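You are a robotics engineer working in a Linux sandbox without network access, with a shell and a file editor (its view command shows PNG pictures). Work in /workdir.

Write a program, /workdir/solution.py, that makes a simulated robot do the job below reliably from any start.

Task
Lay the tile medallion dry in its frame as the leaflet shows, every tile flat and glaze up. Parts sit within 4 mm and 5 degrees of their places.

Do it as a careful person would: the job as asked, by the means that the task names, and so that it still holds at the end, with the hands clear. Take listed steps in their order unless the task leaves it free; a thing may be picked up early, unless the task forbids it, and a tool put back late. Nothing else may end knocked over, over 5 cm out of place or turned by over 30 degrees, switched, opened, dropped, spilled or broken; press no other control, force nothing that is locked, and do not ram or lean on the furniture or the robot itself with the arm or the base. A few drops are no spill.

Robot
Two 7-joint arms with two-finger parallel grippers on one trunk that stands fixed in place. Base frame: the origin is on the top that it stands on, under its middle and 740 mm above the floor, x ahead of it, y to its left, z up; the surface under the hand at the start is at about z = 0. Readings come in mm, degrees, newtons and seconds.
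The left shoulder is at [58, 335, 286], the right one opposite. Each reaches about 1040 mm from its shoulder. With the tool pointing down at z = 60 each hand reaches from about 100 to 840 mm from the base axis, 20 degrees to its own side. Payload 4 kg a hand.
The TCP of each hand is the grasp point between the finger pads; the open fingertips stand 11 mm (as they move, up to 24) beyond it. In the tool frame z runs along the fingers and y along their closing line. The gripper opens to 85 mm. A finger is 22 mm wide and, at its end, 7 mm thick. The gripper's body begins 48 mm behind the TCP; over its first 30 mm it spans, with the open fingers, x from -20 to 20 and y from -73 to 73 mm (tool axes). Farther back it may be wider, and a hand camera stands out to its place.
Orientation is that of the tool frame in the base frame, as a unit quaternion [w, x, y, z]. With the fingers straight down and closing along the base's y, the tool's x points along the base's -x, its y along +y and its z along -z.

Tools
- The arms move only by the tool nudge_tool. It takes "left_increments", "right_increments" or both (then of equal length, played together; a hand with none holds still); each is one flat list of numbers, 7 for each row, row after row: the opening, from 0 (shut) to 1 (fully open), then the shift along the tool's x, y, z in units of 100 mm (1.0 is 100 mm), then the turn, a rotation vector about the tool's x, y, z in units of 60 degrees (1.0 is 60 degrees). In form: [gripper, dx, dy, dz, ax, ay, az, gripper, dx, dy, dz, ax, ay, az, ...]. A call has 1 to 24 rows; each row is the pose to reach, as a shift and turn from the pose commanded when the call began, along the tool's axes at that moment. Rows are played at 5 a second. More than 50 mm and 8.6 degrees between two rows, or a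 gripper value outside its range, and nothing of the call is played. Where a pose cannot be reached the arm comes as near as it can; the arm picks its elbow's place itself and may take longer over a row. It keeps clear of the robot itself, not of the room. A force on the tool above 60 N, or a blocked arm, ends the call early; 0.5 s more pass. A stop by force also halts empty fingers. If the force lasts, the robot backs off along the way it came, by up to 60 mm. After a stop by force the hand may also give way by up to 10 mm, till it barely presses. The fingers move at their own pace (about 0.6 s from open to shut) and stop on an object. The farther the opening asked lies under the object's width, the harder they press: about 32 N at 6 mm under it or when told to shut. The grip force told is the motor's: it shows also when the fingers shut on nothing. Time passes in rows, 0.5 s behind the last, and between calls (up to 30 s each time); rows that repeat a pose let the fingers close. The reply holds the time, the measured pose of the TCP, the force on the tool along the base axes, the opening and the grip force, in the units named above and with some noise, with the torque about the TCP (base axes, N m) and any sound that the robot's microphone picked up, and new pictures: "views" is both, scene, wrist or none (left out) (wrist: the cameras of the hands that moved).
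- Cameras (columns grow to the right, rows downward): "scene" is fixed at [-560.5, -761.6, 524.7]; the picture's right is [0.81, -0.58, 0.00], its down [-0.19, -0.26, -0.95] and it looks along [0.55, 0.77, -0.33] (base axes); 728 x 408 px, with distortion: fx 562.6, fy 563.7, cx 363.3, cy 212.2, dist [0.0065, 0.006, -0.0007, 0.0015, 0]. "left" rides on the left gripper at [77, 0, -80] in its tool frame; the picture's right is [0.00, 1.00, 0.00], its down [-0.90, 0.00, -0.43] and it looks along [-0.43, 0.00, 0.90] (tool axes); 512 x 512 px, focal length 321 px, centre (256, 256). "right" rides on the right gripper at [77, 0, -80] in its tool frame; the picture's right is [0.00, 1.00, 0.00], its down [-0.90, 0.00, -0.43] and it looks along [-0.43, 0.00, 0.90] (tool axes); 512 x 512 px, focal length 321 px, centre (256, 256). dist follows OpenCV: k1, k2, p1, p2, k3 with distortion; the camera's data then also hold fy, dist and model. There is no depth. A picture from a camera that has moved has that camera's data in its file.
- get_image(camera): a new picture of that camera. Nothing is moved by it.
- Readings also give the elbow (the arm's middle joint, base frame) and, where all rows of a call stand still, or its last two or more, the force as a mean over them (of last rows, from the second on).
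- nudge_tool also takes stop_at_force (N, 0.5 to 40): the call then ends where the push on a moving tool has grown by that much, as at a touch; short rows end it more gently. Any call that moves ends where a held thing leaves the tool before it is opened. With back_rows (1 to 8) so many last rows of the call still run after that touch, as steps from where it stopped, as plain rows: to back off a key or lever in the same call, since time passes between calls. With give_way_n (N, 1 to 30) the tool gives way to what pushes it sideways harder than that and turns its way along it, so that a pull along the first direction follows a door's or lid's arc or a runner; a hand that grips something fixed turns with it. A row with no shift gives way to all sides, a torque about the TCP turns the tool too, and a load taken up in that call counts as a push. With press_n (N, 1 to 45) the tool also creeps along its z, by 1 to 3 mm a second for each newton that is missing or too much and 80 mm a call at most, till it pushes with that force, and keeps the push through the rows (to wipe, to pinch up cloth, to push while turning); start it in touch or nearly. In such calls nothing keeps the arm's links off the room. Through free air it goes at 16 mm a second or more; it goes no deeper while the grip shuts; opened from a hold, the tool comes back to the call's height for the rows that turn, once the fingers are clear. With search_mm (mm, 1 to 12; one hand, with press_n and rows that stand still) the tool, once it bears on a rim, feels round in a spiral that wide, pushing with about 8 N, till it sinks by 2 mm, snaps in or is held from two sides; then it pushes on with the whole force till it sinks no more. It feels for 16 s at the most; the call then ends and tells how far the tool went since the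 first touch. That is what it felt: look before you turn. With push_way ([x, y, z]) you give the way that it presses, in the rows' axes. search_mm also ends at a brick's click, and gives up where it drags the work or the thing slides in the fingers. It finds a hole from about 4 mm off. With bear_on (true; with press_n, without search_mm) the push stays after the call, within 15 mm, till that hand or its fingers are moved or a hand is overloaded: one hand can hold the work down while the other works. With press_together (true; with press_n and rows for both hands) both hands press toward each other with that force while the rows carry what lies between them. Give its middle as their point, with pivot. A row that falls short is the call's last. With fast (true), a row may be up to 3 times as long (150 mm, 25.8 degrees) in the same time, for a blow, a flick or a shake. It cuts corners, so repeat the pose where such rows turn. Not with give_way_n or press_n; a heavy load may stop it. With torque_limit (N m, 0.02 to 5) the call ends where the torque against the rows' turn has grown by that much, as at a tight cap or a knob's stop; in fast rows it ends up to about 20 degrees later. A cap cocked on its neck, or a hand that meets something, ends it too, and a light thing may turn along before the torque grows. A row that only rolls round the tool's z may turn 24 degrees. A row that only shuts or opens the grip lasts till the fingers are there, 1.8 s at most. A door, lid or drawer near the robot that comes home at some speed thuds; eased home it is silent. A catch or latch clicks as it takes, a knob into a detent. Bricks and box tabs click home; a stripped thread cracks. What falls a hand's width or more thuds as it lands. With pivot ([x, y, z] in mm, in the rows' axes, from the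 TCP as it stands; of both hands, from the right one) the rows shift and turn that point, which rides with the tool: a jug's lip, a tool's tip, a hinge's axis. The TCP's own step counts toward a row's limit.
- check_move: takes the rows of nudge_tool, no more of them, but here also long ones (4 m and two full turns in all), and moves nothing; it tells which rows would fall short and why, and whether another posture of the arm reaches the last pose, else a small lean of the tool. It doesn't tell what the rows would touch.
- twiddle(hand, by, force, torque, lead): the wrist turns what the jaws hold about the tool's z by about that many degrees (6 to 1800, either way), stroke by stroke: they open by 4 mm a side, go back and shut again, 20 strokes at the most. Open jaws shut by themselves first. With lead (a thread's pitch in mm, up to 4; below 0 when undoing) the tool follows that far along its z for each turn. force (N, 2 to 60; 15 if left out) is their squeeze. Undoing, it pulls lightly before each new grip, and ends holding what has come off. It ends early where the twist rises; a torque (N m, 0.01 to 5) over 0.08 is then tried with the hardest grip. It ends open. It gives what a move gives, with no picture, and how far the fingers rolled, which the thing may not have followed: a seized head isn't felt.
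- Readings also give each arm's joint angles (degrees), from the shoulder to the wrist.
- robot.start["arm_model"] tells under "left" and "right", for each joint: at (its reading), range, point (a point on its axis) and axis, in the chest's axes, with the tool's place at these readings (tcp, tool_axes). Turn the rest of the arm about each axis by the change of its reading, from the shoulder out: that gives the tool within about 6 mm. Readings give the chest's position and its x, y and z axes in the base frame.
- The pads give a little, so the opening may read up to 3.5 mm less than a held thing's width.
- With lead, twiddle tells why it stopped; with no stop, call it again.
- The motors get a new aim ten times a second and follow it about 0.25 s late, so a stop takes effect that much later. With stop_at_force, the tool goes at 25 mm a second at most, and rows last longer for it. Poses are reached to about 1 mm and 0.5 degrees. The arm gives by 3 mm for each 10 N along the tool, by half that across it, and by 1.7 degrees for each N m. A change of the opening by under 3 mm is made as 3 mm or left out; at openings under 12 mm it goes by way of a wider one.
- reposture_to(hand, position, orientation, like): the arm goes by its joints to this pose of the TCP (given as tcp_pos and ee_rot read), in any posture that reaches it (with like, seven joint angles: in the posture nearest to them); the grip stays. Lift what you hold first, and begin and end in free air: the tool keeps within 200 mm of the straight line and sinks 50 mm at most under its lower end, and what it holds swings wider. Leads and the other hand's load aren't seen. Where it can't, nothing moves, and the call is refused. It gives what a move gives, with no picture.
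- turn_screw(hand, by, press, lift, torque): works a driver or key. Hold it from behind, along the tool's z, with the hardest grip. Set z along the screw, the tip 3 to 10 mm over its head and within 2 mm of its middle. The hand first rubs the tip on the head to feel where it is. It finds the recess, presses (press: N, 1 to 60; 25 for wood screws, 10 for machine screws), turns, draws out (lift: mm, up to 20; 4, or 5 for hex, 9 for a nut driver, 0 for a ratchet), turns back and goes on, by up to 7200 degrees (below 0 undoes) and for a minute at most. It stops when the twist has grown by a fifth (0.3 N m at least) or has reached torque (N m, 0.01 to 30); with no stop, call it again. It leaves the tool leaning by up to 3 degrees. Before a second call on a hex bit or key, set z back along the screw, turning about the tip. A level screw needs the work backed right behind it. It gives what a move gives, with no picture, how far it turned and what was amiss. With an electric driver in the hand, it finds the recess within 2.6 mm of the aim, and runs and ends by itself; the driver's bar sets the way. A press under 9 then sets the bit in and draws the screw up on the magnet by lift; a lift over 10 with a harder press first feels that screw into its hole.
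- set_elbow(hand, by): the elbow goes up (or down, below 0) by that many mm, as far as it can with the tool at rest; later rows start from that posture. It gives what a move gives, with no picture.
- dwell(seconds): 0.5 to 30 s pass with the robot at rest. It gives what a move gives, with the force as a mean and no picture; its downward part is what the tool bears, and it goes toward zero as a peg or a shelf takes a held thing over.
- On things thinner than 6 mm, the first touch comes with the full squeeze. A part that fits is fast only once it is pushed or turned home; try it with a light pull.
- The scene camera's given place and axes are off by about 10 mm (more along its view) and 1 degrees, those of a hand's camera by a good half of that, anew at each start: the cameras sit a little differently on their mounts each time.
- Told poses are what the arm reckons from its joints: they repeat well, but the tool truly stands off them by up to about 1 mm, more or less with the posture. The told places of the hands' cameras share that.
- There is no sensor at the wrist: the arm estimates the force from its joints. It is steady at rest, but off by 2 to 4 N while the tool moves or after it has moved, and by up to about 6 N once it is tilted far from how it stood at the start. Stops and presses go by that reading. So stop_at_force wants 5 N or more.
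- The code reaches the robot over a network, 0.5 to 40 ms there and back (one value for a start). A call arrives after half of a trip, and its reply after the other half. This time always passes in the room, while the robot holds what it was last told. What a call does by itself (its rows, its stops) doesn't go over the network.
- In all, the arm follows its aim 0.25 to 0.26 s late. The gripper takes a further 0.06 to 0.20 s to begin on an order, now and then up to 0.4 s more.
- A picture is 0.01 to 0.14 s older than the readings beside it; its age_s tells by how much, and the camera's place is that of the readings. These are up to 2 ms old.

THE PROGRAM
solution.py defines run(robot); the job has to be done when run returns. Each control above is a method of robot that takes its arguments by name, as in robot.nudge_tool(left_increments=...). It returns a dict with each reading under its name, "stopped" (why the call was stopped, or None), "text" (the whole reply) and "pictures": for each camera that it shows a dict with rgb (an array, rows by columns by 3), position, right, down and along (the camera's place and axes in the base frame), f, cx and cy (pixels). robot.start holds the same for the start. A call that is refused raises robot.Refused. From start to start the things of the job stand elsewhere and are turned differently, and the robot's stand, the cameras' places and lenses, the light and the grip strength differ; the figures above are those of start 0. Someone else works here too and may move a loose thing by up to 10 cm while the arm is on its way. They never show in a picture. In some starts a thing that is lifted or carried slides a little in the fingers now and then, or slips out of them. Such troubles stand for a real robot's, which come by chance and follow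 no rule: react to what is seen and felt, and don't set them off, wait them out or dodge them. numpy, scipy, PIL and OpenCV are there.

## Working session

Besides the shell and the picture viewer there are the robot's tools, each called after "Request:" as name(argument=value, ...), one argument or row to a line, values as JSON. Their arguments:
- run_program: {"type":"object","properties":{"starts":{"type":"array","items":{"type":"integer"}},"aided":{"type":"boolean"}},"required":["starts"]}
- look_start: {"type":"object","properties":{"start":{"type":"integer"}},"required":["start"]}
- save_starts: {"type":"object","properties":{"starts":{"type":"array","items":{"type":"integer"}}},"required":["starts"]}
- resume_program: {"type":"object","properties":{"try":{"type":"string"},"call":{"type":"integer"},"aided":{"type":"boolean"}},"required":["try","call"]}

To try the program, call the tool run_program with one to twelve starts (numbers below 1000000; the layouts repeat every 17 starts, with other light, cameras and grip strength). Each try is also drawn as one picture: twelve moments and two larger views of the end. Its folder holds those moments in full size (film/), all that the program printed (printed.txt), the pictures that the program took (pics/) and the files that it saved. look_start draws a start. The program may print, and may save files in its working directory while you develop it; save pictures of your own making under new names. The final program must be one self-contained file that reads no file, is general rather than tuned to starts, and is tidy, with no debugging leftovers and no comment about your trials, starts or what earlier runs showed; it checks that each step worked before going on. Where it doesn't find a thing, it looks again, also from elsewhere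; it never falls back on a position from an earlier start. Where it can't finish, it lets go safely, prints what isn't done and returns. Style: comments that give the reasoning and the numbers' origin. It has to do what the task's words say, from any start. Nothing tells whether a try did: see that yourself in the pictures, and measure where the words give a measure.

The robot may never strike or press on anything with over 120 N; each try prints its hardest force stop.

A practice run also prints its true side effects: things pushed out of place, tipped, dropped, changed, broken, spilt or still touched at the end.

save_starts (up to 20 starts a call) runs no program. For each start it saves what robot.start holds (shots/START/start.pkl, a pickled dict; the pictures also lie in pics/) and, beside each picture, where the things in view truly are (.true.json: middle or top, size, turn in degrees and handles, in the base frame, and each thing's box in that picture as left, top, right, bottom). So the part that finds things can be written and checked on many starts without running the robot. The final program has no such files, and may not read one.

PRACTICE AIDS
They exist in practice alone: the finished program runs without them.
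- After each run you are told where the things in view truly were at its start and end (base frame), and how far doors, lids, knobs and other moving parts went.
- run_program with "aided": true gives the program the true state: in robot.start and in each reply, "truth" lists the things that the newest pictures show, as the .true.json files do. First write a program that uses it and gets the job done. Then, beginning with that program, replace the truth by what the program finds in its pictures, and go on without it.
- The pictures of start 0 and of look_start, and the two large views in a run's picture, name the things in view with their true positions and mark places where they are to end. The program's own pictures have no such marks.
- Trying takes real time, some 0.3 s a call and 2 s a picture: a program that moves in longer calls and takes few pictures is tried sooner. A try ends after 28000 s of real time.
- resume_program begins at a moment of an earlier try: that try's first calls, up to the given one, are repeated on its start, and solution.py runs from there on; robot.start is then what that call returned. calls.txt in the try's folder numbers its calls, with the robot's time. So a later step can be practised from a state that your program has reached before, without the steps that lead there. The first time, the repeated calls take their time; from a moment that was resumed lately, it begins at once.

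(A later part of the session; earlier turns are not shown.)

```bash
cd /workdir && cat src/50_job.py
```

```text
# ---------------------------------------------------------------------------------------------
# The job
# ---------------------------------------------------------------------------------------------

# Places from which each hand looks over the table: heading, radius and pitch for Arm.overlook.
OVERLOOKS = ((50, 330, 12), (-8, 600, 25), (-5, 330, 5), (-55, 320, 0))
OTHER_OVERLOOKS = ((85, 300, 0), (25, 520, 20), (15, 280, -10), (-35, 480, 15), (-75, 260, -10))

# How far off its place, in mm and degrees, a tile is set right, and how far it may stay if that
# does not help. The task allows 4 mm and 5 degrees; the rest is for the error of measuring.
NEAT, TOLERABLE = (2.0, 2.0), (3.2, 4.0)
ATTEMPTS = 10


class Job:
    def __init__(self, robot):
        self.body = Body(robot)
        self.arms = list(self.body.arms.values())
        self.bench = self.planner = None

    # ----- getting to know the table

    def look_over(self, overlooks):
        views = []
        for arm in self.arms:
            arm.park()
        for arm in self.arms:
            for overlook in overlooks:
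                try:
                    arm.swing(arm.overlook(*overlook))
                except Trouble as trouble:
                    print("One view is left out:", trouble)
                    continue
                views.append(arm.look())
            arm.swing(arm.rest)
        return views

    def frame_views(self, arm, frame, distance):
        """Pictures of the frame with the hand turned, and with the frame on either side in them."""
        views = []
        for roll, aside in ((-100, 0.22), (-100, -0.22), (-10, 0.25), (10, -0.25), (100, 0.22), (100, -0.22)):
            pose = arm.viewpoint(frame.p + UP * RIM, distance, arm.heading(frame.p) + 180 + roll, aside=aside)
            if pose is not None and arm.route(arm.aim, pose):
                arm.travel(pose)
                views.append(arm.look())
        return views

    def survey(self):
        for arm in self.arms:  # the leaflet's place is not known yet, so get above it first
            arm.rise(arm.rest.p[2] - 20 - arm.aim.p[2])
        for arm in self.arms:
            arm.swing(arm.rest)
        views = []
        for overlooks in (OVERLOOKS, OTHER_OVERLOOKS):
            views += self.look_over(overlooks)
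            for arm in self.arms:
                arm.camera.balance([view for view in views if view.camera is arm.camera])
            for view in views:
                view.refresh()
            frame = find_frame(views)
            self.body.table = Table(views)
            if frame is not None:
                self.body.leaflet = find_leaflet(self.body.table, frame)
            if self.body.leaflet is not None:
                break
        else:
            raise Trouble("the frame or the leaflet is not to be seen")

        close = []
        for distance in (290, 340):
            close += [view for arm in self.arms for view in self.frame_views(arm, frame, distance)]
            exact = calibrate(close, frame)
            for view in views + close:
                view.refresh()
            exact = exact and turn_to_top(exact, close)
            if exact:
                break
        else:
            raise Trouble("the frame's edges or its TOP mark could not be made out")

        self.body.table = Table(views + close)
        self.body.leaflet = find_leaflet(self.body.table, exact) or self.body.leaflet
        self.bench = Bench(self.body, exact)
        self.planner = Planner(self.body, self.bench)
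        self.bench.take_stock(views + close, SIZES)
        if len(self.bench.loose) < len(SLOTS):  # one that is not on the list might be knocked
            self.bench.take_stock(views + close + self.look_over(OTHER_OVERLOOKS), SIZES)

    def look_at(self, arm, pose):
        arm.asked_opening = FULL_OPENING
        if pose is None:
            raise Trouble(f"the {arm.hand} arm has no place to look from")
        arm.travel(pose)
        if arm.opening < FULL_OPENING - 2:
            arm.set_fingers(FULL_OPENING)
        return arm.look()

    def inspect(self, arm, tile, tool):
        """Look closely at a loose tile, as like tool as may be; it may have been moved."""
        yaw, pitch, _ = tool.tool_angles
        for distance, turn in ((200, 0), (330, 0), (260, 80)):
            view = self.look_at(arm, arm.viewpoint(tile.pose.p + UP * 10, distance, yaw + turn, pitch))
            if self.bench.find_again(view, tile):
                return
        self.bench.loose.remove(tile)
        self.bench.mirages.append(tile)
        raise Trouble(f"no {tile.kind} tile shows near {tile.pose.p[:2].round()}")

    # ----- taking up and putting down

    def pick(self, plan):
        arm, tile, grip = plan.arm, plan.tile, plan.grip

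        def over(tool):
            return tool.shifted(UP * (tile.corners()[:, 2].max() + 12 - tip_height(tool, grip.opening)))

        arm.asked_opening = grip.opening
        arm.travel(over(plan.pose * grip.taking))
        arm.set_fingers(grip.opening)
        tile.pose = plan.pose
        fit = fit_tile(arm.look(), tile, LYING, 4.0)
        if quality(fit) < 0.55:
            raise Trouble(f"the {tile.kind} tile is no longer where it was seen")
        tile.pose = fit.pose
        tool = tile.pose * grip.taking
        if arm.falls_short([over(tool), tool]):
            raise Trouble(f"the {arm.hand} arm cannot get down to the {tile.kind} tile")
        arm.trim(over(tool))

        # The grip is only a few millimetres deep, so feel for the surface that the tile lies on.
        deepest = tool.shifted(UP * (tile.pose.p[2] - tip_height(tool, grip.opening)))
        if tile.pose.tilt < 1 and self.bench.gap(deepest(finger_points(grip.opening)) + UP * 3, but=tile).min() > 2:
            if arm.feel(deepest.shifted(-UP * 3)):
                error = tip_height(arm.pose, arm.opening) - tile.pose.p[2]
                if error > 3:
                    raise Trouble(f"the fingers met something {error:.0f} mm too high")
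                tool = tool.shifted(UP * error)
        elif arm.feel(tool) and arm.pose.p[2] > tool.p[2] + 1.5:
            raise Trouble(f"the fingers met something beside the {tile.kind} tile")
        arm.trim(tool)

        # 6 mm under its width gives the full squeeze. Openings under 12 mm go by way of a wider one.
        width = tile.size.width
        arm.set_fingers(width - 8 if width > 20 else 0)
        if not width - 3 < arm.opening < (grip.opening - 5 if grip.skew else width + 2.5):
            raise Trouble(f"the fingers shut to {arm.opening:.0f} mm on the {tile.kind} tile")
        landed = arm.pose.inverse()(tool.p) * [1, 0, 1]
        arm.load = Tile(tile.kind, grip.holding.inverse().shifted(landed))
        self.bench.loose.remove(tile)
        arm.clear_up()

    def measure_load(self, arm, view):
        """See how the tile sits in the fingers: it can slide along the pads and swing between them."""
        load = arm.load
        if not arm.holds_load():
            raise Trouble(f"the {load.kind} tile has slipped out")
        # The pads centre it. A wall tile's crisp edges also show what the camera is still off by.
        aside, spin = (0.05, 0.05) if load.kind == "pencil" else (0.6, 0.6)
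        fit = fit_tile(view, load.moved(view.tool), (3, aside, 0.3, 0.05, 0.3, spin), 4.0)
        if quality(fit) < 0.75 or fit.support[0::2][fit.seen[0::2] >= 4].min(initial=1) < 0.5:
            tips = Pose([0, 0, tip_reach(arm.opening)], np.eye(3))
            starts = [view.tool * tips.varied([along, 0, down, 0, swing, 0]) * tips.inverse()
                      for swing in (0, 5, -5, 12, -12, 20, -20) for along in (0, 7, -7) for down in (0, 3)]
            fits = [fit_tile(view, load.moved(start), (4, aside, 1.5, 0.05, 4, spin), 4.0) for start in starts]
            fit = max([fit] + fits, key=lambda fit: round(quality(fit), 1))
            if quality(fit) < 0.45:
                raise Trouble(f"the {load.kind} tile does not show in the fingers as it should")
        load.pose = view.tool.inverse() * fit.pose

    def let_go(self, arm):
        """Open just enough to clear the tile, and go up."""
        tile = arm.load.moved(arm.pose)
        arm.set_fingers(arm.opening + 7)
        arm.load = None
        arm.rise(40)
        return tile

    def put_down(self, arm, goal):
        tool = goal * arm.load.pose.inverse()
        arm.travel(tool.shifted(UP * PASSING_HEIGHT))
        arm.feel(tool.shifted(-UP * 4))
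        if not arm.holds_load():
            raise Trouble(f"the {arm.load.kind} tile has slipped out")
        tile = self.let_go(arm)
        tile.pose = tile.pose.flattened(0)
        self.bench.loose.append(tile)
        return tile

    def steer(self, arm, goal):
        """Bring the held tile over goal. Returns what carries poses into this arm's reckoning there."""
        under = self.bench.ground(goal(arm.load.footprint(4, 5))).max()
        arm.clear_up()
        if np.linalg.norm((arm.aim(arm.load.pose.p) - goal.p)[:2]) > 10:
            arm.travel(goal.at_height(PASSING_HEIGHT) * arm.load.pose.inverse())
        for _ in range(2):
            view = arm.look()
            self.measure_load(arm, view)
            shift = self.bench.frame_shift(view, arm.load)
            if shift is None:
                raise Trouble("the frame does not show under the held tile")
            arm.trim(shift * goal.at_height(max(under, RIM) + 4) * arm.load.pose.inverse())
        return shift

    def lay_wall_tile(self, arm, slot, goal):
        """Lower it 3 mm clear of its neighbours, slide it up to them, and let go.

        Beside a neighbour one finger has to stay above that, so the tile sinks its last 6 mm alone.
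        """
        clear = self.bench.frame.R @ [*slot.home, 0] * -3.0
        shift = self.steer(arm, goal.shifted(clear))
        tool = goal * arm.load.pose.inverse()
        tips = tool(np.vstack([finger_points(arm.opening), finger_points(arm.opening + 7)]))
        under = self.bench.ground(tips, margin=1.0)
        lift = max(0.0, np.max(under + 1.0 - tips[:, 2]))
        tool = shift * tool.shifted(UP * lift)
        touched = arm.feel(tool.shifted(clear - UP * (0 if lift else 2.5)))
        early = arm.pose.p[2] - tool.p[2]
        if not arm.holds_load() or early > 2.2:
            raise Trouble(f"the {slot.name} stopped {early:.0f} mm too high")
        arm.trim(tool.shifted(UP * (early + 0.7 if touched else 0)))

    def lay_pencil_tile(self, arm, slot, goal):
        """Set it on the rails at its corner, slide it in off them, and lower it into its slot.

        The wall tiles stand 2 mm over the rails, so sliding in pushes back any that is in the way.
        """
        corner = self.bench.frame.R @ [*slot.home, 0]
        along = goal.R[:, 0] * (corner @ goal.R[:, 0])
        out = corner - along
        onto = 3.5 * out + 2.0 * along
        for inward, back in ((0.6, 0.5), (1.3, 1.3), (0.0, 1.0), (1.3, 0.0)):
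            tool = self.steer(arm, goal.shifted(onto)) * goal * arm.load.pose.inverse()
            arm.feel(tool.shifted(onto + UP * (RIM - FLOOR - 3)))
            on_rail = arm.pose.p[2] - tool.p[2]
            if not arm.holds_load() or on_rail > RIM - FLOOR + 6:
                raise Trouble(f"the {slot.name} stopped {on_rail:.0f} mm over the floor")
            entry = -inward * out - back * along
            arm.trim(tool.shifted(entry + UP * (on_rail + 0.4)))
            arm.feel(tool.shifted(entry - UP * 2.5))
            if not arm.holds_load():
                raise Trouble(f"the {slot.name} has slipped out")
            seated = arm.pose.p[2] - tool.p[2]
            if seated < 2 or on_rail - seated > RIM - FLOOR - 1.5:
                arm.trim(tool.shifted(0.4 * corner + UP * (seated + 0.3)))
                return
            print(f"The {slot.name} stands {seated:.0f} mm high; trying again.")
        raise Trouble(f"the {slot.name} does not go into its slot")

    def carry_in(self, plan, slot):
        arm = plan.arm
        self.measure_load(arm, arm.look())
        (self.lay_pencil_tile if slot.kind == "pencil" else self.lay_wall_tile)(arm, slot, plan.goal)
        if not arm.holds_load():
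            raise Trouble(f"the {slot.name} has slipped out")
        self.let_go(arm)
        self.bench.laid[slot] = Tile(slot.kind, plan.goal)
        if self.bench.check_laid(arm.look(), [slot]):
            self.review([slot])

    def recover(self):
        """After trouble: put down what is still held, and get the fingers clear."""
        for arm in self.arms:
            if arm.load is not None and arm.holds_load():
                try:
                    arm.clear_up()
                    self.put_down(arm, self.planner.place_to_spare(arm))
                except Trouble as trouble:
                    print("Putting the tile down:", trouble)
                    if arm.holds_load():
                        arm.feel(arm.aim.shifted(-UP * (arm.aim(arm.load.corners())[:, 2].min() + 2)))
            if arm.load is not None:
                tile = self.let_go(arm)
                tile.pose = self.bench.resting(tile, tile.pose, -2.0)
                self.bench.loose.append(tile)
            elif arm.opening > arm.asked_opening + 3:  # shut on something that it was not meant to hold
                arm.set_fingers(min(arm.opening + 10, FULL_OPENING))
            arm.clear_up()

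    # ----- checking and setting right

    def off_place(self, slot, limits):
        return np.any(np.greater(self.bench.laid[slot].offset(self.bench.place(slot)), limits))

    def review(self, slots):
        """Measure laid tiles from above; those that do not show in their places count as loose."""
        middle = self.bench.frame.p
        arm = min(self.arms, key=lambda arm: abs(np.linalg.norm((middle - arm.shoulder)[:2]) - 480))
        for turn in (0, 70, -70):
            if slots:
                view = self.look_at(arm, arm.viewpoint(middle + UP * RIM, 230, arm.heading(middle) + 180 + turn))
                slots = self.bench.check_laid(view, slots)
        for slot in slots:
            print(f"The {slot.name} does not show flat in its place.")
            self.bench.loose.append(self.bench.laid.pop(slot))

    def drag(self, tile, goal):
        """Slide a wall tile toward goal under two fingertips, where they have no room to grip it."""
        opening = max(tile.size.length - 49, 0.0)
        tips = Pose([0, 0, tile.size.height + tip_reach(opening)], FINGERS_DOWN)
        tools = [tile.pose.flattened(tile.pose.p[2]).spun(90 + turn) * tips for turn in range(0, 360, tile.period)]
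        choices = [(arm, tool, cost) for arm in self.arms for tool, cost in zip(tools, self.planner.reach_costs(arm, tools))]
        arm, tool, cost = min(choices, key=lambda choice: choice[2])
        if math.isinf(cost):
            raise Trouble(f"no hand can press on the {tile.kind} tile")
        arm.asked_opening = opening
        arm.travel(tool.shifted(UP * 20))
        arm.set_fingers(opening)
        if not arm.feel(tool.shifted(-UP * 4)):
            raise Trouble(f"no {tile.kind} tile is felt under the fingers")
        # 2.5 mm of the arm's give make 8 N. The arm and the pads yield 1 mm before the tile follows.
        arm.follow([arm.aim.shifted(-UP * 2.5)])
        way = (goal.p - tile.pose.p) * [1, 1, 0]
        turn = wrap(goal.yaw - tile.pose.yaw, tile.period)
        arm.follow([arm.aim.shifted(way * (1 + 1 / max(np.linalg.norm(way), 1))).spun(-turn)], 3.0)
        arm.rise(45)
        arm.set_fingers(FULL_OPENING)
        tile.pose = Pose.level(*goal.p, tile.pose.yaw + turn)
        return arm

    def set_right(self, slot):
        """Drag a laid wall tile onto its place; a pencil tile that is off is taken up again."""
        for _ in range(0 if slot.kind == "pencil" else 4):
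            if slot in self.bench.laid and self.off_place(slot, NEAT):
                arm = self.drag(self.bench.laid[slot], self.bench.place(slot))
                if self.bench.check_laid(arm.look(), [slot]):
                    self.review([slot])
        if slot in self.bench.laid and self.off_place(slot, TOLERABLE):
            self.bench.loose.append(self.bench.laid.pop(slot))
            raise Trouble(f"the {slot.name} is off its place")

    # ----- one tile after the other

    def advance(self, slot):
        """Bring a tile into a slot, or one stage nearer to it."""
        bench, planner = self.bench, self.planner
        if not any(tile.kind == slot.kind for tile in bench.loose):
            bench.take_stock(self.look_over(OVERLOOKS + OTHER_OVERLOOKS), [slot.kind])
        tiles = [tile for tile in bench.loose if tile.kind == slot.kind]
        plan = planner.plan(slot, tiles, self.arms)
        if plan is None:
            raise Trouble(f"no {slot.kind} tile is found within reach")
        for _ in range(2):  # the close look may show that the other hand is the better one
            arm = plan.arm
            self.inspect(arm, plan.tile, plan.pose * plan.grip.taking)
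            plan = planner.plan(slot, [plan.tile], self.arms)
            if plan is None:
                raise Trouble(f"the {slot.kind} tile lies out of reach")
            if plan.arm is arm:
                break
        try:
            self.pick(plan)
        except Trouble:
            planner.failed.append((plan.arm, plan.pose * plan.grip.taking))
            raise
        if plan.final:
            self.carry_in(plan, slot)
        else:
            self.put_down(plan.arm, plan.goal)

    def lay(self, slot):
        for _ in range(ATTEMPTS):
            try:
                if slot not in self.bench.laid:
                    self.advance(slot)
                if slot in self.bench.laid:
                    self.set_right(slot)
                if slot in self.bench.laid:
                    return
            except Trouble as trouble:
                print(f"At the {slot.name}: {trouble}.")
                self.recover()
        raise Trouble(f"the {slot.name} could not be laid")

    def undone(self):
        return [slot for slot in SLOTS
                if self.bench is None or slot not in self.bench.laid or self.off_place(slot, TOLERABLE)]

    def work(self):
        self.survey()
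        for _ in range(3):
            for slot in self.undone():
                self.lay(slot)
            self.review(list(self.bench.laid))
            if not self.undone():
                return


def run(robot):
    job = Job(robot)
    try:
        job.work()
    except Trouble as trouble:
        print("Giving up:", trouble)
    for arm in job.arms:
        try:
            if arm.load is not None:
                job.recover()
            arm.park()
        except Trouble as trouble:
            print("While clearing the hands:", trouble)
    if job.undone():
        print("Not done:", ", ".join(slot.name for slot in job.undone()))
    else:
        print("All nine tiles lie in their places.")
```

```bash
cd /workdir && cat src/30_bench.py src/40_plan.py src/dev.py lg.sh show.py lib.py
```

```text
# ---------------------------------------------------------------------------------------------
# What lies on the table
# ---------------------------------------------------------------------------------------------

# Spreads for fit_tile: a tile that lies on something known can only slide and spin.
LYING = (5.0, 5.0, 0.3, 0.1, 0.1, 4.0)


class Bench:
    """The frame and the tiles, as last seen."""

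    def __init__(self, body, frame):
        self.body, self.frame = body, frame
        self.loose, self.laid = [], {}
        self.mirages = []  # tiles that a closer look did not bear out

    def place(self, slot):
        return self.frame * Pose.level(slot.u, slot.v, FLOOR, slot.turn)

    def blocks(self, but=None):
        """Pose, length, width and height of all that lies about."""
        rails = [self.frame.spun(turn).varied([0, (INNER + OUTER) / 2, 0, 0, 0, 0]) for turn in (0, 90, 180, 270)]
        return ([(self.frame, 2 * BOARD, 2 * BOARD, FLOOR)] + [(rail, 2 * OUTER, OUTER - INNER, RIM) for rail in rails]
                + [(tile.pose, *tile.size[:3]) for tile in (*self.loose, *self.laid.values()) if tile is not but])

    def ground(self, points, margin=0.0, but=None):
        """The height of what is under points, or within a margin beside them."""
        return np.max([np.where(plan_distance(points, pose, length, width) < margin, pose.p[2] + height, 0.0)
                       for pose, length, width, height in self.blocks(but)], 0)

    def gap(self, points, but=None):
        """How far points are from the frame and from the tiles (below 0 inside them)."""
        gaps = []
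        for pose, *extent in self.blocks(but):
            local = np.abs(pose.inverse()(points) - UP * extent[2] / 2) - np.array(extent) / 2
            gaps.append(np.linalg.norm(np.maximum(local, 0), axis=-1) + np.minimum(local.max(-1), 0))
        return np.min(gaps, 0)

    def on_frame(self, tile):
        return plan_distance(tile.pose(tile.footprint(-2, 8)), self.frame, 2 * OUTER, 2 * OUTER).min() < 0

    def resting(self, tile, pose, margin):
        """The pose in which a tile comes to rest when let down at pose: the lowest for its middle."""
        local = tile.footprint(margin, 3)
        under = self.ground(pose.flattened(0)(local), but=tile)
        if np.ptp(under) < 0.5:
            return pose.flattened(under.max())
        z, along, across = linprog([1, 0, 0], A_ub=-np.c_[np.ones(len(local)), local[:, :2]], b_ub=-under,
                                   bounds=[(None, None), (-0.6, 0.6), (-0.6, 0.6)]).x
        return Pose([*pose.p[:2], z], turned(pose.yaw, -math.degrees(math.atan(along)), math.degrees(math.atan(across))))

    # ----- looking for tiles

    def search(self, view, kind, grid):
        points = grid.points(0)
        allowed = self.body.table.holds(points)
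        if self.body.leaflet is not None:  # its drawings look like tiles
            sheet = self.body.leaflet.varied([0, 0, 0, 0, -LEAFLET_LEAN, 0]).inverse()
            eye, local = sheet(view.pose.p), sheet(points + UP * 10)
            crossing = eye + (local - eye) * (eye[0] / (eye[0] - local[..., :1] + 1e-9))
            allowed &= ~((eye[0] * local[..., 0] < 0) & (np.abs(crossing[..., 1]) < LEAFLET_WIDTH / 2)
                         & (crossing[..., 2] < LEAFLET_HEIGHT / math.cos(math.radians(LEAFLET_LEAN))))
        for tile in self.laid.values():
            if tile.kind == kind:
                allowed &= tile.distance(points) > 0
        # A tile on the frame lies somewhere between its floor and its rim.
        ground = np.where(plan_distance(points, self.frame, 2 * OUTER, 2 * OUTER) < 0, (FLOOR + RIM) / 2, 0.0)
        return find_tiles(view, kind, grid, ground, allowed)

    @staticmethod
    def clash(tile, others):
        """Whether a tile is only another sighting of one of the others."""
        points = tile.pose(tile.footprint(-2, 6))
        return any(np.mean(other.distance(points) < (12 if other.kind == tile.kind else 0)) > 0.4 for other in others)

    def take_stock(self, views, kinds):
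        """List anew the loose tiles of some kinds, from pictures of the whole table."""
        grid = work_area(2.0)
        found = [tile for view in views for kind in kinds for tile in self.search(view, kind, grid)]
        self.loose = [tile for tile in self.loose if tile.kind not in kinds]
        for tile in sorted(found, key=lambda tile: -tile.score):
            wanted = sum(slot.kind == tile.kind and slot not in self.laid for slot in SLOTS)
            if (sum(other.kind == tile.kind for other in self.loose) < wanted and not self.clash(tile, self.loose)
                    and not (tile.score < 0.8 and self.clash(tile, self.mirages))):
                self.loose.append(tile)

    def measure(self, view, tile, pose):
        """Fit a tile's edges from a rough pose: flat on the table, or lying on whatever is there."""
        def fitted(margin):
            start = pose
            for reach in (7.0, 3.0):
                start = start.flattened(0) if margin is None else self.resting(tile, start, margin)
                fit = fit_tile(view, Tile(tile.kind, start), LYING, reach)
                start = fit.pose
            return fit

        # Whether it rests on an edge that it barely reaches cannot be told from above, so try both.
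        margins = (-2.0, 0.5) if self.on_frame(Tile(tile.kind, pose)) else (None, -2.0)
        return max(map(fitted, margins), key=quality)

    def find_again(self, view, tile):
        """Bring a loose tile's pose up to date from a close picture; tells whether it shows there."""
        # It may have been moved by 100 mm, and half a pencil tile reaches 82 mm farther.
        grid = Grid(tile.pose.p[:2] - 210, tile.pose.p[:2] + 210, 1.5)
        others = [other for other in self.loose if other is not tile and other.kind == tile.kind]
        found = [seen for seen in self.search(view, tile.kind, grid) if not self.clash(seen, others)]
        for seen in sorted(found, key=lambda seen: np.linalg.norm(seen.pose.p - tile.pose.p)):
            fit = self.measure(view, tile, seen.pose)
            if quality(fit) > 0.65:
                tile.pose, tile.score = fit.pose, 1.0
                return True
        return False

    # ----- measuring against the frame

    def frame_shift(self, view, load=None):
        """What carries the frame's pose to where one picture shows it, or None if it does not.

        An arm stands off its readings by up to 1 mm, which changes with its posture.
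        """
        hidden = [self.proud_part(tile) for tile in self.laid.values()]
        if load is not None:
            hidden.append(view.tool(load.corners()))
        fit = fit_outline(view, "wood", self.frame, FRAME_OUTLINE, (1.2, 1.2, 0.3, 0.15, 0.15, 0.6), 3.5, hidden)
        return fit.pose * self.frame.inverse() if mean_support(fit) > 0.35 else None

    @staticmethod
    def proud_part(tile):
        """The corners of what shows of a laid tile over the rails."""
        return np.maximum(tile.corners(), [-math.inf, -math.inf, RIM])

    def check_laid(self, view, slots):
        """Measure laid tiles against the frame; returns the slots whose tiles the picture did not show."""
        shift = self.frame_shift(view)
        if shift is None:
            return list(slots)
        unseen = []
        for slot in slots:
            tile = self.laid[slot]
            taller = [shift(self.proud_part(other)) for other in self.laid.values() if other.size.height > tile.size.height]
            fit = fit_tile(view, tile.moved(shift), LYING, 4.0, taller)
            shows = quality(fit) > 0.6
            if slot.kind == "pencil":
                # It was felt into its slot, and brown against brown measures no better than that.
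                stayed = fit_tile(view, tile.moved(shift), (0.3, 0.3, 0.1, 0.1, 0.1, 0.2), 2.0)
                if mean_support(stayed) > max(0.35, quality(fit) - 0.4):
                    fit, shows = stayed, True
            if shows:
                tile.pose = (shift.inverse() * fit.pose).flattened(FLOOR)
            else:
                unseen.append(slot)
        return unseen


# ---------------------------------------------------------------------------------------------
# Choosing a tile, a hand and a grip
# ---------------------------------------------------------------------------------------------

class Grip:
    """A way to take a tile by its long sides, as tool poses in the tile's axes.

    along is the place on its length and foot the height of the fingertips' lowest corner over its
    underside. pitch leans the hand along the tile, which gains reach. skew turns the jaws off the
    tile's direction, so that it swings into line as they shut.
    """

    def __init__(self, size, along, pitch, skew, foot):
        sine, cosine = math.sin(math.radians(pitch)), math.cos(math.radians(pitch))
        # A steeply leaning pad touches the tile round its lowest corner only.
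        lead = -11 * cosine * np.sign(pitch) * ramp(abs(pitch), 10, 35)
        tips = Pose.tool([lead, 0, foot + 11 * abs(sine)], 0, pitch)
        tool = tips.varied([0, 0, -tip_reach(size.width), 0, 0, 0])
        self.taking, self.holding = Pose.level(along, 0, 0, skew) * tool, Pose.level(along, 0, 0, 0) * tool
        span = (size.width + (14 + 1.2 * size.height) * abs(math.sin(math.radians(skew)))) / math.cos(math.radians(skew))
        self.opening = min(span + 14, FULL_OPENING)
        self.skew = skew
        self.cost = (along / 40) ** 2 + (skew / 20) ** 2


def laying_grips(size):
    """Grips that can go into the frame, where the fingers must stay over the wall tiles' tops.

    A wall tile is held by its upper 5 mm, and a pencil tile by the 9 mm that will stand out.
    """
    foot, spare = (11.0, 55.0) if size.height > 10 else (5.0, size.length / 2 - 18)
    grips = []
    for share, pitch in itertools.product((0, 0.3, -0.3, 0.6, -0.6, 1, -1), (0, 5, -5, 10, -10)):
        grips.append(Grip(size, share * spare, pitch, 0, foot))
        grips[-1].cost += (pitch / 9) ** 2
    return grips


def fetching_grips(size):
    """Grips down to the table, for bringing a tile in from where it is hard to get at."""
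    grips = []
    for share, pitch, skew in itertools.product((0, 0.5, -0.5, 1, -1), (0, 12, -12, 24, -24, 35, 45, 54),
                                                (0, 12, -12, 24, -24, 34, -34)):
        grips.append(Grip(size, share * (size.length / 2 - 18), pitch, skew, 2.0))
        grips[-1].cost += (pitch / 35) ** 2
    return grips


# Take tile, which lies at pose, and put it at goal: in the frame if final, else on the table.
Plan = namedtuple("Plan", "cost arm tile pose grip goal final")

# What it costs to put a tile down on the way, in the units of Arm.strain.
RELAY_COST = 3.0


class Planner:
    def __init__(self, body, bench):
        self.body, self.bench = body, bench
        self.failed = []  # arms and tool poses at which something went wrong

    def reach_costs(self, arm, tools, load=None):
        above = [tool.shifted(UP * PASSING_HEIGHT) for tool in tools]
        costs = arm.strain(tools, load=load) + 0.3 * arm.strain(above, load=load)
        for other, failed in self.failed:
            if other is arm:
                costs += [2.0 * (np.linalg.norm(tool.p - failed.p) < 25 and angle_between(tool, failed) < 15) for tool in tools]
        return costs

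    def pick_costs(self, arm, tile, grips):
        """For each grip the cost of taking a tile with it, and the tile's pose that it goes with."""
        poses = [tile.pose.spun(turn) for turn in range(0, 360, tile.period)]
        costs = np.array([self.reach_costs(arm, [pose * grip.taking for grip in grips]) for pose in poses])
        for i, j in zip(*np.nonzero(np.isfinite(costs))):
            tool, grip = poses[i] * grips[j].taking, grips[j]
            points = tool(np.vstack([finger_points(grip.opening), finger_points(tile.size.width)]))
            if grip.skew:
                swung = Tile(tile.kind, tool * grip.holding.inverse())
                points = np.vstack([points, swung.pose(swung.footprint(0, 12) + UP * 5)])
            room = min(self.bench.gap(points, but=tile).min(), self.body.clearance(points).min())
            costs[i, j] += grip.cost + 1.5 * ramp(room, 6, 0.5) if room > 0.5 and points[:, 2].min() > 0.5 else math.inf
        return costs.min(0) + 5 * max(0.0, 0.9 - tile.score), [poses[i] for i in costs.argmin(0)]

    def laying_costs(self, arm, slot, grips):
        poses = [self.bench.place(slot).spun(turn) for turn in (0, 180)]
        costs = np.array([self.reach_costs(arm, [pose * grip.holding for grip in grips]) for pose in poses])
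        return costs.min(0), [poses[i] for i in costs.argmin(0)]

    def free_places(self, tile):
        """Level poses at which a tile would lie on the table with room for the fingers round it."""
        spots = work_area(30.0).points(0).reshape(-1, 3)
        spots = spots[self.body.table.holds(spots) & (self.bench.gap(spots + UP * 5, but=tile) > 30)]
        poses = [Pose.level(x, y, 0, yaw) for x, y, _ in spots for yaw in range(0, 180, 30)]
        points = place_all(poses, tile.footprint(0, 25) + UP * 5)
        free = ((self.bench.gap(points, but=tile).min(1) > 28) & (self.body.clearance(points).min(1) > 50)
                & self.body.table.holds(place_all(poses, tile.footprint(50, 300))).all(1))
        return [pose.spun(turn) for pose in itertools.compress(poses, free) for turn in (0, 180)]

    def place_to_spare(self, arm):
        """The nearest free place to which an arm can bring the tile that it holds."""
        held = arm.load.moved(arm.aim)
        places = self.free_places(held)
        tools = [place * arm.load.pose.inverse() for place in places]
        costs = (self.reach_costs(arm, tools) if places else np.zeros(0)) + [
            np.linalg.norm(place.p - held.pose.p) / 200 + angle_between(place, held.pose) / 90 for place in places]
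        for i in np.argsort(costs)[:20]:
            if np.isfinite(costs[i]) and arm.route(arm.aim, tools[i].shifted(UP * PASSING_HEIGHT), arm.load):
                return places[i]
        raise Trouble("there is no free place within reach")

    def direct_plans(self, slot, tiles, arms):
        grips = laying_grips(SIZES[slot.kind])
        for arm in arms:
            laying, goals = self.laying_costs(arm, slot, grips)
            for tile in tiles:
                picking, poses = self.pick_costs(arm, tile, grips)
                for cost, pose, grip, goal in zip(picking + laying, poses, grips, goals):
                    yield Plan(cost + np.linalg.norm(goal.p - pose.p) / 1500, arm, tile, pose, grip, goal, True)

    def relay_plans(self, slot, tile, arms):
        """Plans to put a tile down where one of the hands can take it on into the frame."""
        places = self.free_places(tile)
        if not places:
            return
        laying = laying_grips(tile.size)
        onward = np.full(len(places) // 2, math.inf)
        for arm in self.body.arms.values():
            best = np.min(self.laying_costs(arm, slot, laying)[0] + [grip.cost for grip in laying])
            costs = self.reach_costs(arm, [place * laying[0].holding for place in places])
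            onward = np.minimum(onward, best + 2 * costs.reshape(-1, 2).min(1))
        onward = np.repeat(onward, 2) + [np.linalg.norm(place.p - tile.pose.p) / 600 for place in places]
        grips = fetching_grips(tile.size)
        for arm in arms:
            picking, poses = self.pick_costs(arm, tile, grips)
            for i in np.argsort(picking)[:3]:
                if np.isfinite(picking[i]):
                    turns = np.array([abs(wrap(place.yaw - poses[i].yaw)) / 400 for place in places])
                    costs = onward + turns + self.reach_costs(arm, [place * grips[i].holding for place in places])
                    for j in np.argsort(costs)[:8]:
                        yield Plan(RELAY_COST + picking[i] + costs[j], arm, tile, poses[i], grips[i], places[j], False)

    def first_passable(self, plans):
        for plan in sorted((plan for plan in plans if np.isfinite(plan.cost)), key=lambda plan: plan.cost)[:25]:
            ends = [(plan.pose * plan.grip.taking).shifted(UP * (PASSING_HEIGHT - plan.pose.p[2])),
                    plan.goal.at_height(PASSING_HEIGHT) * plan.grip.holding]
            if plan.arm.route(*ends, Tile(plan.tile.kind, plan.grip.holding.inverse())):
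                return plan
        return None

    def plan(self, slot, tiles, arms):
        """The cheapest way to bring one of the tiles into a slot or nearer to it, or None."""
        best = self.first_passable(self.direct_plans(slot, tiles, arms))
        if best is None or best.cost > RELAY_COST:
            relays = [plan for tile in tiles for plan in self.relay_plans(slot, tile, arms)]
            best = self.first_passable(relays + ([best] if best else []))
        return best




# ----- development harness (not part of the final program)
import pickle, time, sys, traceback, builtins
class Watchdog(BaseException): pass
np.set_printoptions(suppress=True,precision=1,linewidth=170)
LOG=[None]; VIEWS=[]; SPY=[None]
def log(*a):
    s=SPY[0]; builtins.print(f'[{s.n} {s.clock:.0f}s v{len(VIEWS)-1}]',*a,file=LOG[0],flush=True)
def print(*a):
    log('PRINT',*a); builtins.print(*a)
class Spy:
    def __init__(s, robot, maxcalls=1500, maxtime=1800):
        s._r=robot; s.start=robot.start; s.Refused=robot.Refused; s.n=0; s.t0=time.time(); s.mc=maxcalls; s.mt=maxtime
        s.truth=None; s.clock=0
    def __getattr__(s,name):
        fn=getattr(s._r,name)
        def g(**k):
            s.n+=1
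            if s.n>s.mc or time.time()-s.t0>s.mt: raise Watchdog('watchdog')
            j0=name=='set_elbow' and JOB[0].body.reading[k['hand']+'_joint angles']; r=fn(**k); s.truth=r.get('truth',s.truth); s.clock=r.get('clock',s.clock)
            for key in r:
                if any(w in key for w in ('reach','sound','short','hear')) and 'every row' not in key: log('   reply:',key,str(r[key])[:150])
            if name=='set_elbow': log('   set_elbow',j0,r[k['hand']+'_joint angles'])
            if r.get('stopped') and 'as much as was asked' not in r['stopped']: log('   stopped:',r['stopped'][:200])
            return r
        return g
def pe(p): return np.r_[p.p,Rotation.from_matrix(p.R).as_euler('ZYX',degrees=True)]
def true_near(kind,p):
    T=[t for t in SPY[0].truth or [] if kind in t['name']]
    if not T: return ''
    t=min(T,key=lambda t:np.linalg.norm(np.array(t['centre'])-p)); return f"TRUE {t['centre']} y{t['yaw']} t{t['tilt']} z{t['foot_top_z']}"
def after(cls,name,fn):
    old=getattr(cls,name)
    def new(*a,**k):
        r=old(*a,**k); fn(r,*a,**k); return r
    setattr(cls,name,new)
def before(cls,name,fn):
    old=getattr(cls,name)
    def new(*a,**k):
        fn(*a,**k); return old(*a,**k)
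    setattr(cls,name,new)
def tp(t): return (t.kind,t.pose.p,t.pose.R)
JOB=[None]
def keep(view,arm):
    b=JOB[0].bench
    VIEWS.append(dict(tag=sys._getframe(2).f_code.co_name,hand=arm.hand,told=(view.told.p,view.told.R),mount=(view.camera.mount.p,view.camera.mount.R),error=view.camera.error.copy(),table=view.camera.table_rgb,opening=view.opening,cal=view.camera.calibrated,f=view.f,truth=SPY[0].truth,
      load=arm.load and tp(arm.load),frame=b and (b.frame.p,b.frame.R),laid=b and {SLOTS.index(s):tp(t) for s,t in b.laid.items()},loose=b and [tp(t) for t in b.loose]))
after(Arm,'look',keep)
before(Job,'survey',lambda j:JOB.__setitem__(0,j))
after(Job,'survey',lambda r,j:log('survey frame',pe(j.bench.frame)[[0,1,3]],'leaflet',pe(j.body.leaflet)[[0,1,3]],[a.camera.error for a in j.arms],[(t.kind[0],round(t.score,2)) for t in j.bench.loose]))
before(Job,'lay',lambda j,s:log('=====',s.name))
before(Job,'pick',lambda j,p:log('pick',p.arm.hand,f'cost {p.cost:.1f}',pe(p.pose),'grip',p.grip.holding.p[0].round(),p.grip.taking.tool_angles[:2],'final' if p.final else f'relay {pe(p.goal)[[0,1,3]]}',true_near(p.tile.kind,p.pose.p)))
after(Job,'measure_load',lambda r,j,a,v:log('  load',a.opening,pe(Pose([0,0,-tip_reach(a.opening)],np.eye(3)).shifted(0).__class__([0,0,0],FINGERS_DOWN)*Pose([0,0,-tip_reach(a.opening)],np.eye(3))*a.load.pose),'at',pe(v.tool*a.load.pose),true_near(a.load.kind,v.tool.p)))
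after(Bench,'frame_shift',lambda r,b,v,l=None:log('  shift',r and pe(b.frame.inverse()*r*b.frame)))
after(Arm,'feel',lambda r,a,g:log('  feel',r,'left',(a.pose.p-g.p),'tip',round(tip_height(a.pose,a.opening),1),'load',a.load and round(a.pose(a.load.pose.p)[2],1)))
after(Bench,'check_laid',lambda r,b,v,ss:[log('  laid',s.name,'UNSEEN' if s in r else '',(b.frame.inverse()(b.laid[s].pose.p)-[s.u,s.v,0])[:2],round(wrap(b.laid[s].pose.yaw-b.place(s).yaw,90),1),b.laid[s].pose.p[:2],true_near(s.kind,b.laid[s].pose.p)) for s in ss])
before(Job,'drag',lambda j,t,g:log('DRAG',t.offset(g)))
real_run=run
def run(robot):
    LOG[0]=open('out.txt','w'); SPY[0]=Spy(robot)
    try: real_run(SPY[0])
    except BaseException:
        log(traceback.format_exc()); raise
    finally:
        b=JOB[0].bench
        pickle.dump(VIEWS,open('views.pkl','wb')); log('real',round(time.time()-SPY[0].t0))
# usage: lg.sh start from-pattern nlines
f=$(ls -d runs/*_start$1 | tail -1)/out.txt
grep -v "   reply: every\|  shift \[" $f | awk -v p="$2" '$0~p{f=1} f' | head -${3:-30} | sed 's/  */ /g; s/; the commanded pose is now the measured one//' | cut -c1-200
exec(open('lib.py').read())
D=load_run(sys.argv[1]); ims=[label(get(D[int(i)]).im,f"{i} {D[int(i)]['tag']}") for i in sys.argv[2:]]
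sheet(ims,min(len(ims),3),'v/a.png')
import pickle,glob,json,time,sys
exec(open('/workdir/src/00_head.py').read()+open('/workdir/src/10_vision.py').read())
np.set_printoptions(suppress=True,precision=2,linewidth=170)
def load_view(d,error=None):
    cam=Camera.__new__(Camera); cam.mount=Pose(*d['mount']); cam.error=d['error'].copy() if error is None else error; cam.calibrated=d['cal']; cam.table_rgb=d['table']
    told=Pose(*d['told'])
    pic=dict(rgb=d['raw'],position=told.p,right=told.R[:,0],down=told.R[:,1],along=told.R[:,2],f=d.get('f',321.0),cx=256,cy=256)
    return View(cam,pic,d['opening'])
def sheet(ims,n,name):
    ims=list(ims)
    while len(ims)%n: ims.append(ims[0]*0)
    cv2.imwrite(name,np.vstack([np.hstack(ims[i:i+n]) for i in range(0,len(ims),n)])[...,::-1])
def label(im,t):
    im=np.ascontiguousarray(im); cv2.putText(im,str(t),(5,18),0,.55,(255,255,0),2); return im
def draw(im,view,pts,col,k=1):
    for u in view.project(pts):
        if abs(u).max()<3000: cv2.circle(im,tuple(int(round(c)) for c in ((u+.5)*k-.5)*16),8,col,-1,cv2.LINE_AA,4)
def pe(p):
    return np.r_[p.p,Rotation.from_matrix(p.R).as_euler('ZYX',degrees=True)]
def load_run(path):
    if not path.startswith('runs'): path=sorted(glob.glob(f'runs/*_start{path}'))[-1]
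    D=pickle.load(open(path+'/views.pkl','rb'))
    pics=[p for p in sorted(glob.glob(path+'/pics/*.png'),key=lambda p:int(p.split('/')[-1].split('_')[0])) if '/000_' not in p]
    assert len(pics)==len(D),(len(pics),len(D))
    for d,p in zip(D,pics): d['png']=p
    return D
def get(d):
    d=dict(d,raw=cv2.imread(d['png'])[...,::-1].copy()); v=load_view(d); v.im=d['raw']
    v.load=d['load'] and Tile(d['load'][0],Pose(*d['load'][1:]))
    if d['frame']:
        class B: pass
        body=B(); body.leaflet=None; body.table=B(); body.table.holds=lambda p:np.ones(p.shape[:-1],bool)
        v.bench=Bench(body,Pose(*d['frame'])); v.bench.laid={SLOTS[i]:Tile(t[0],Pose(*t[1:])) for i,t in d['laid'].items()}; v.bench.loose=[Tile(t[0],Pose(*t[1:])) for t in d['loose']]
    return v
exec(open('/workdir/src/30_bench.py').read())
```

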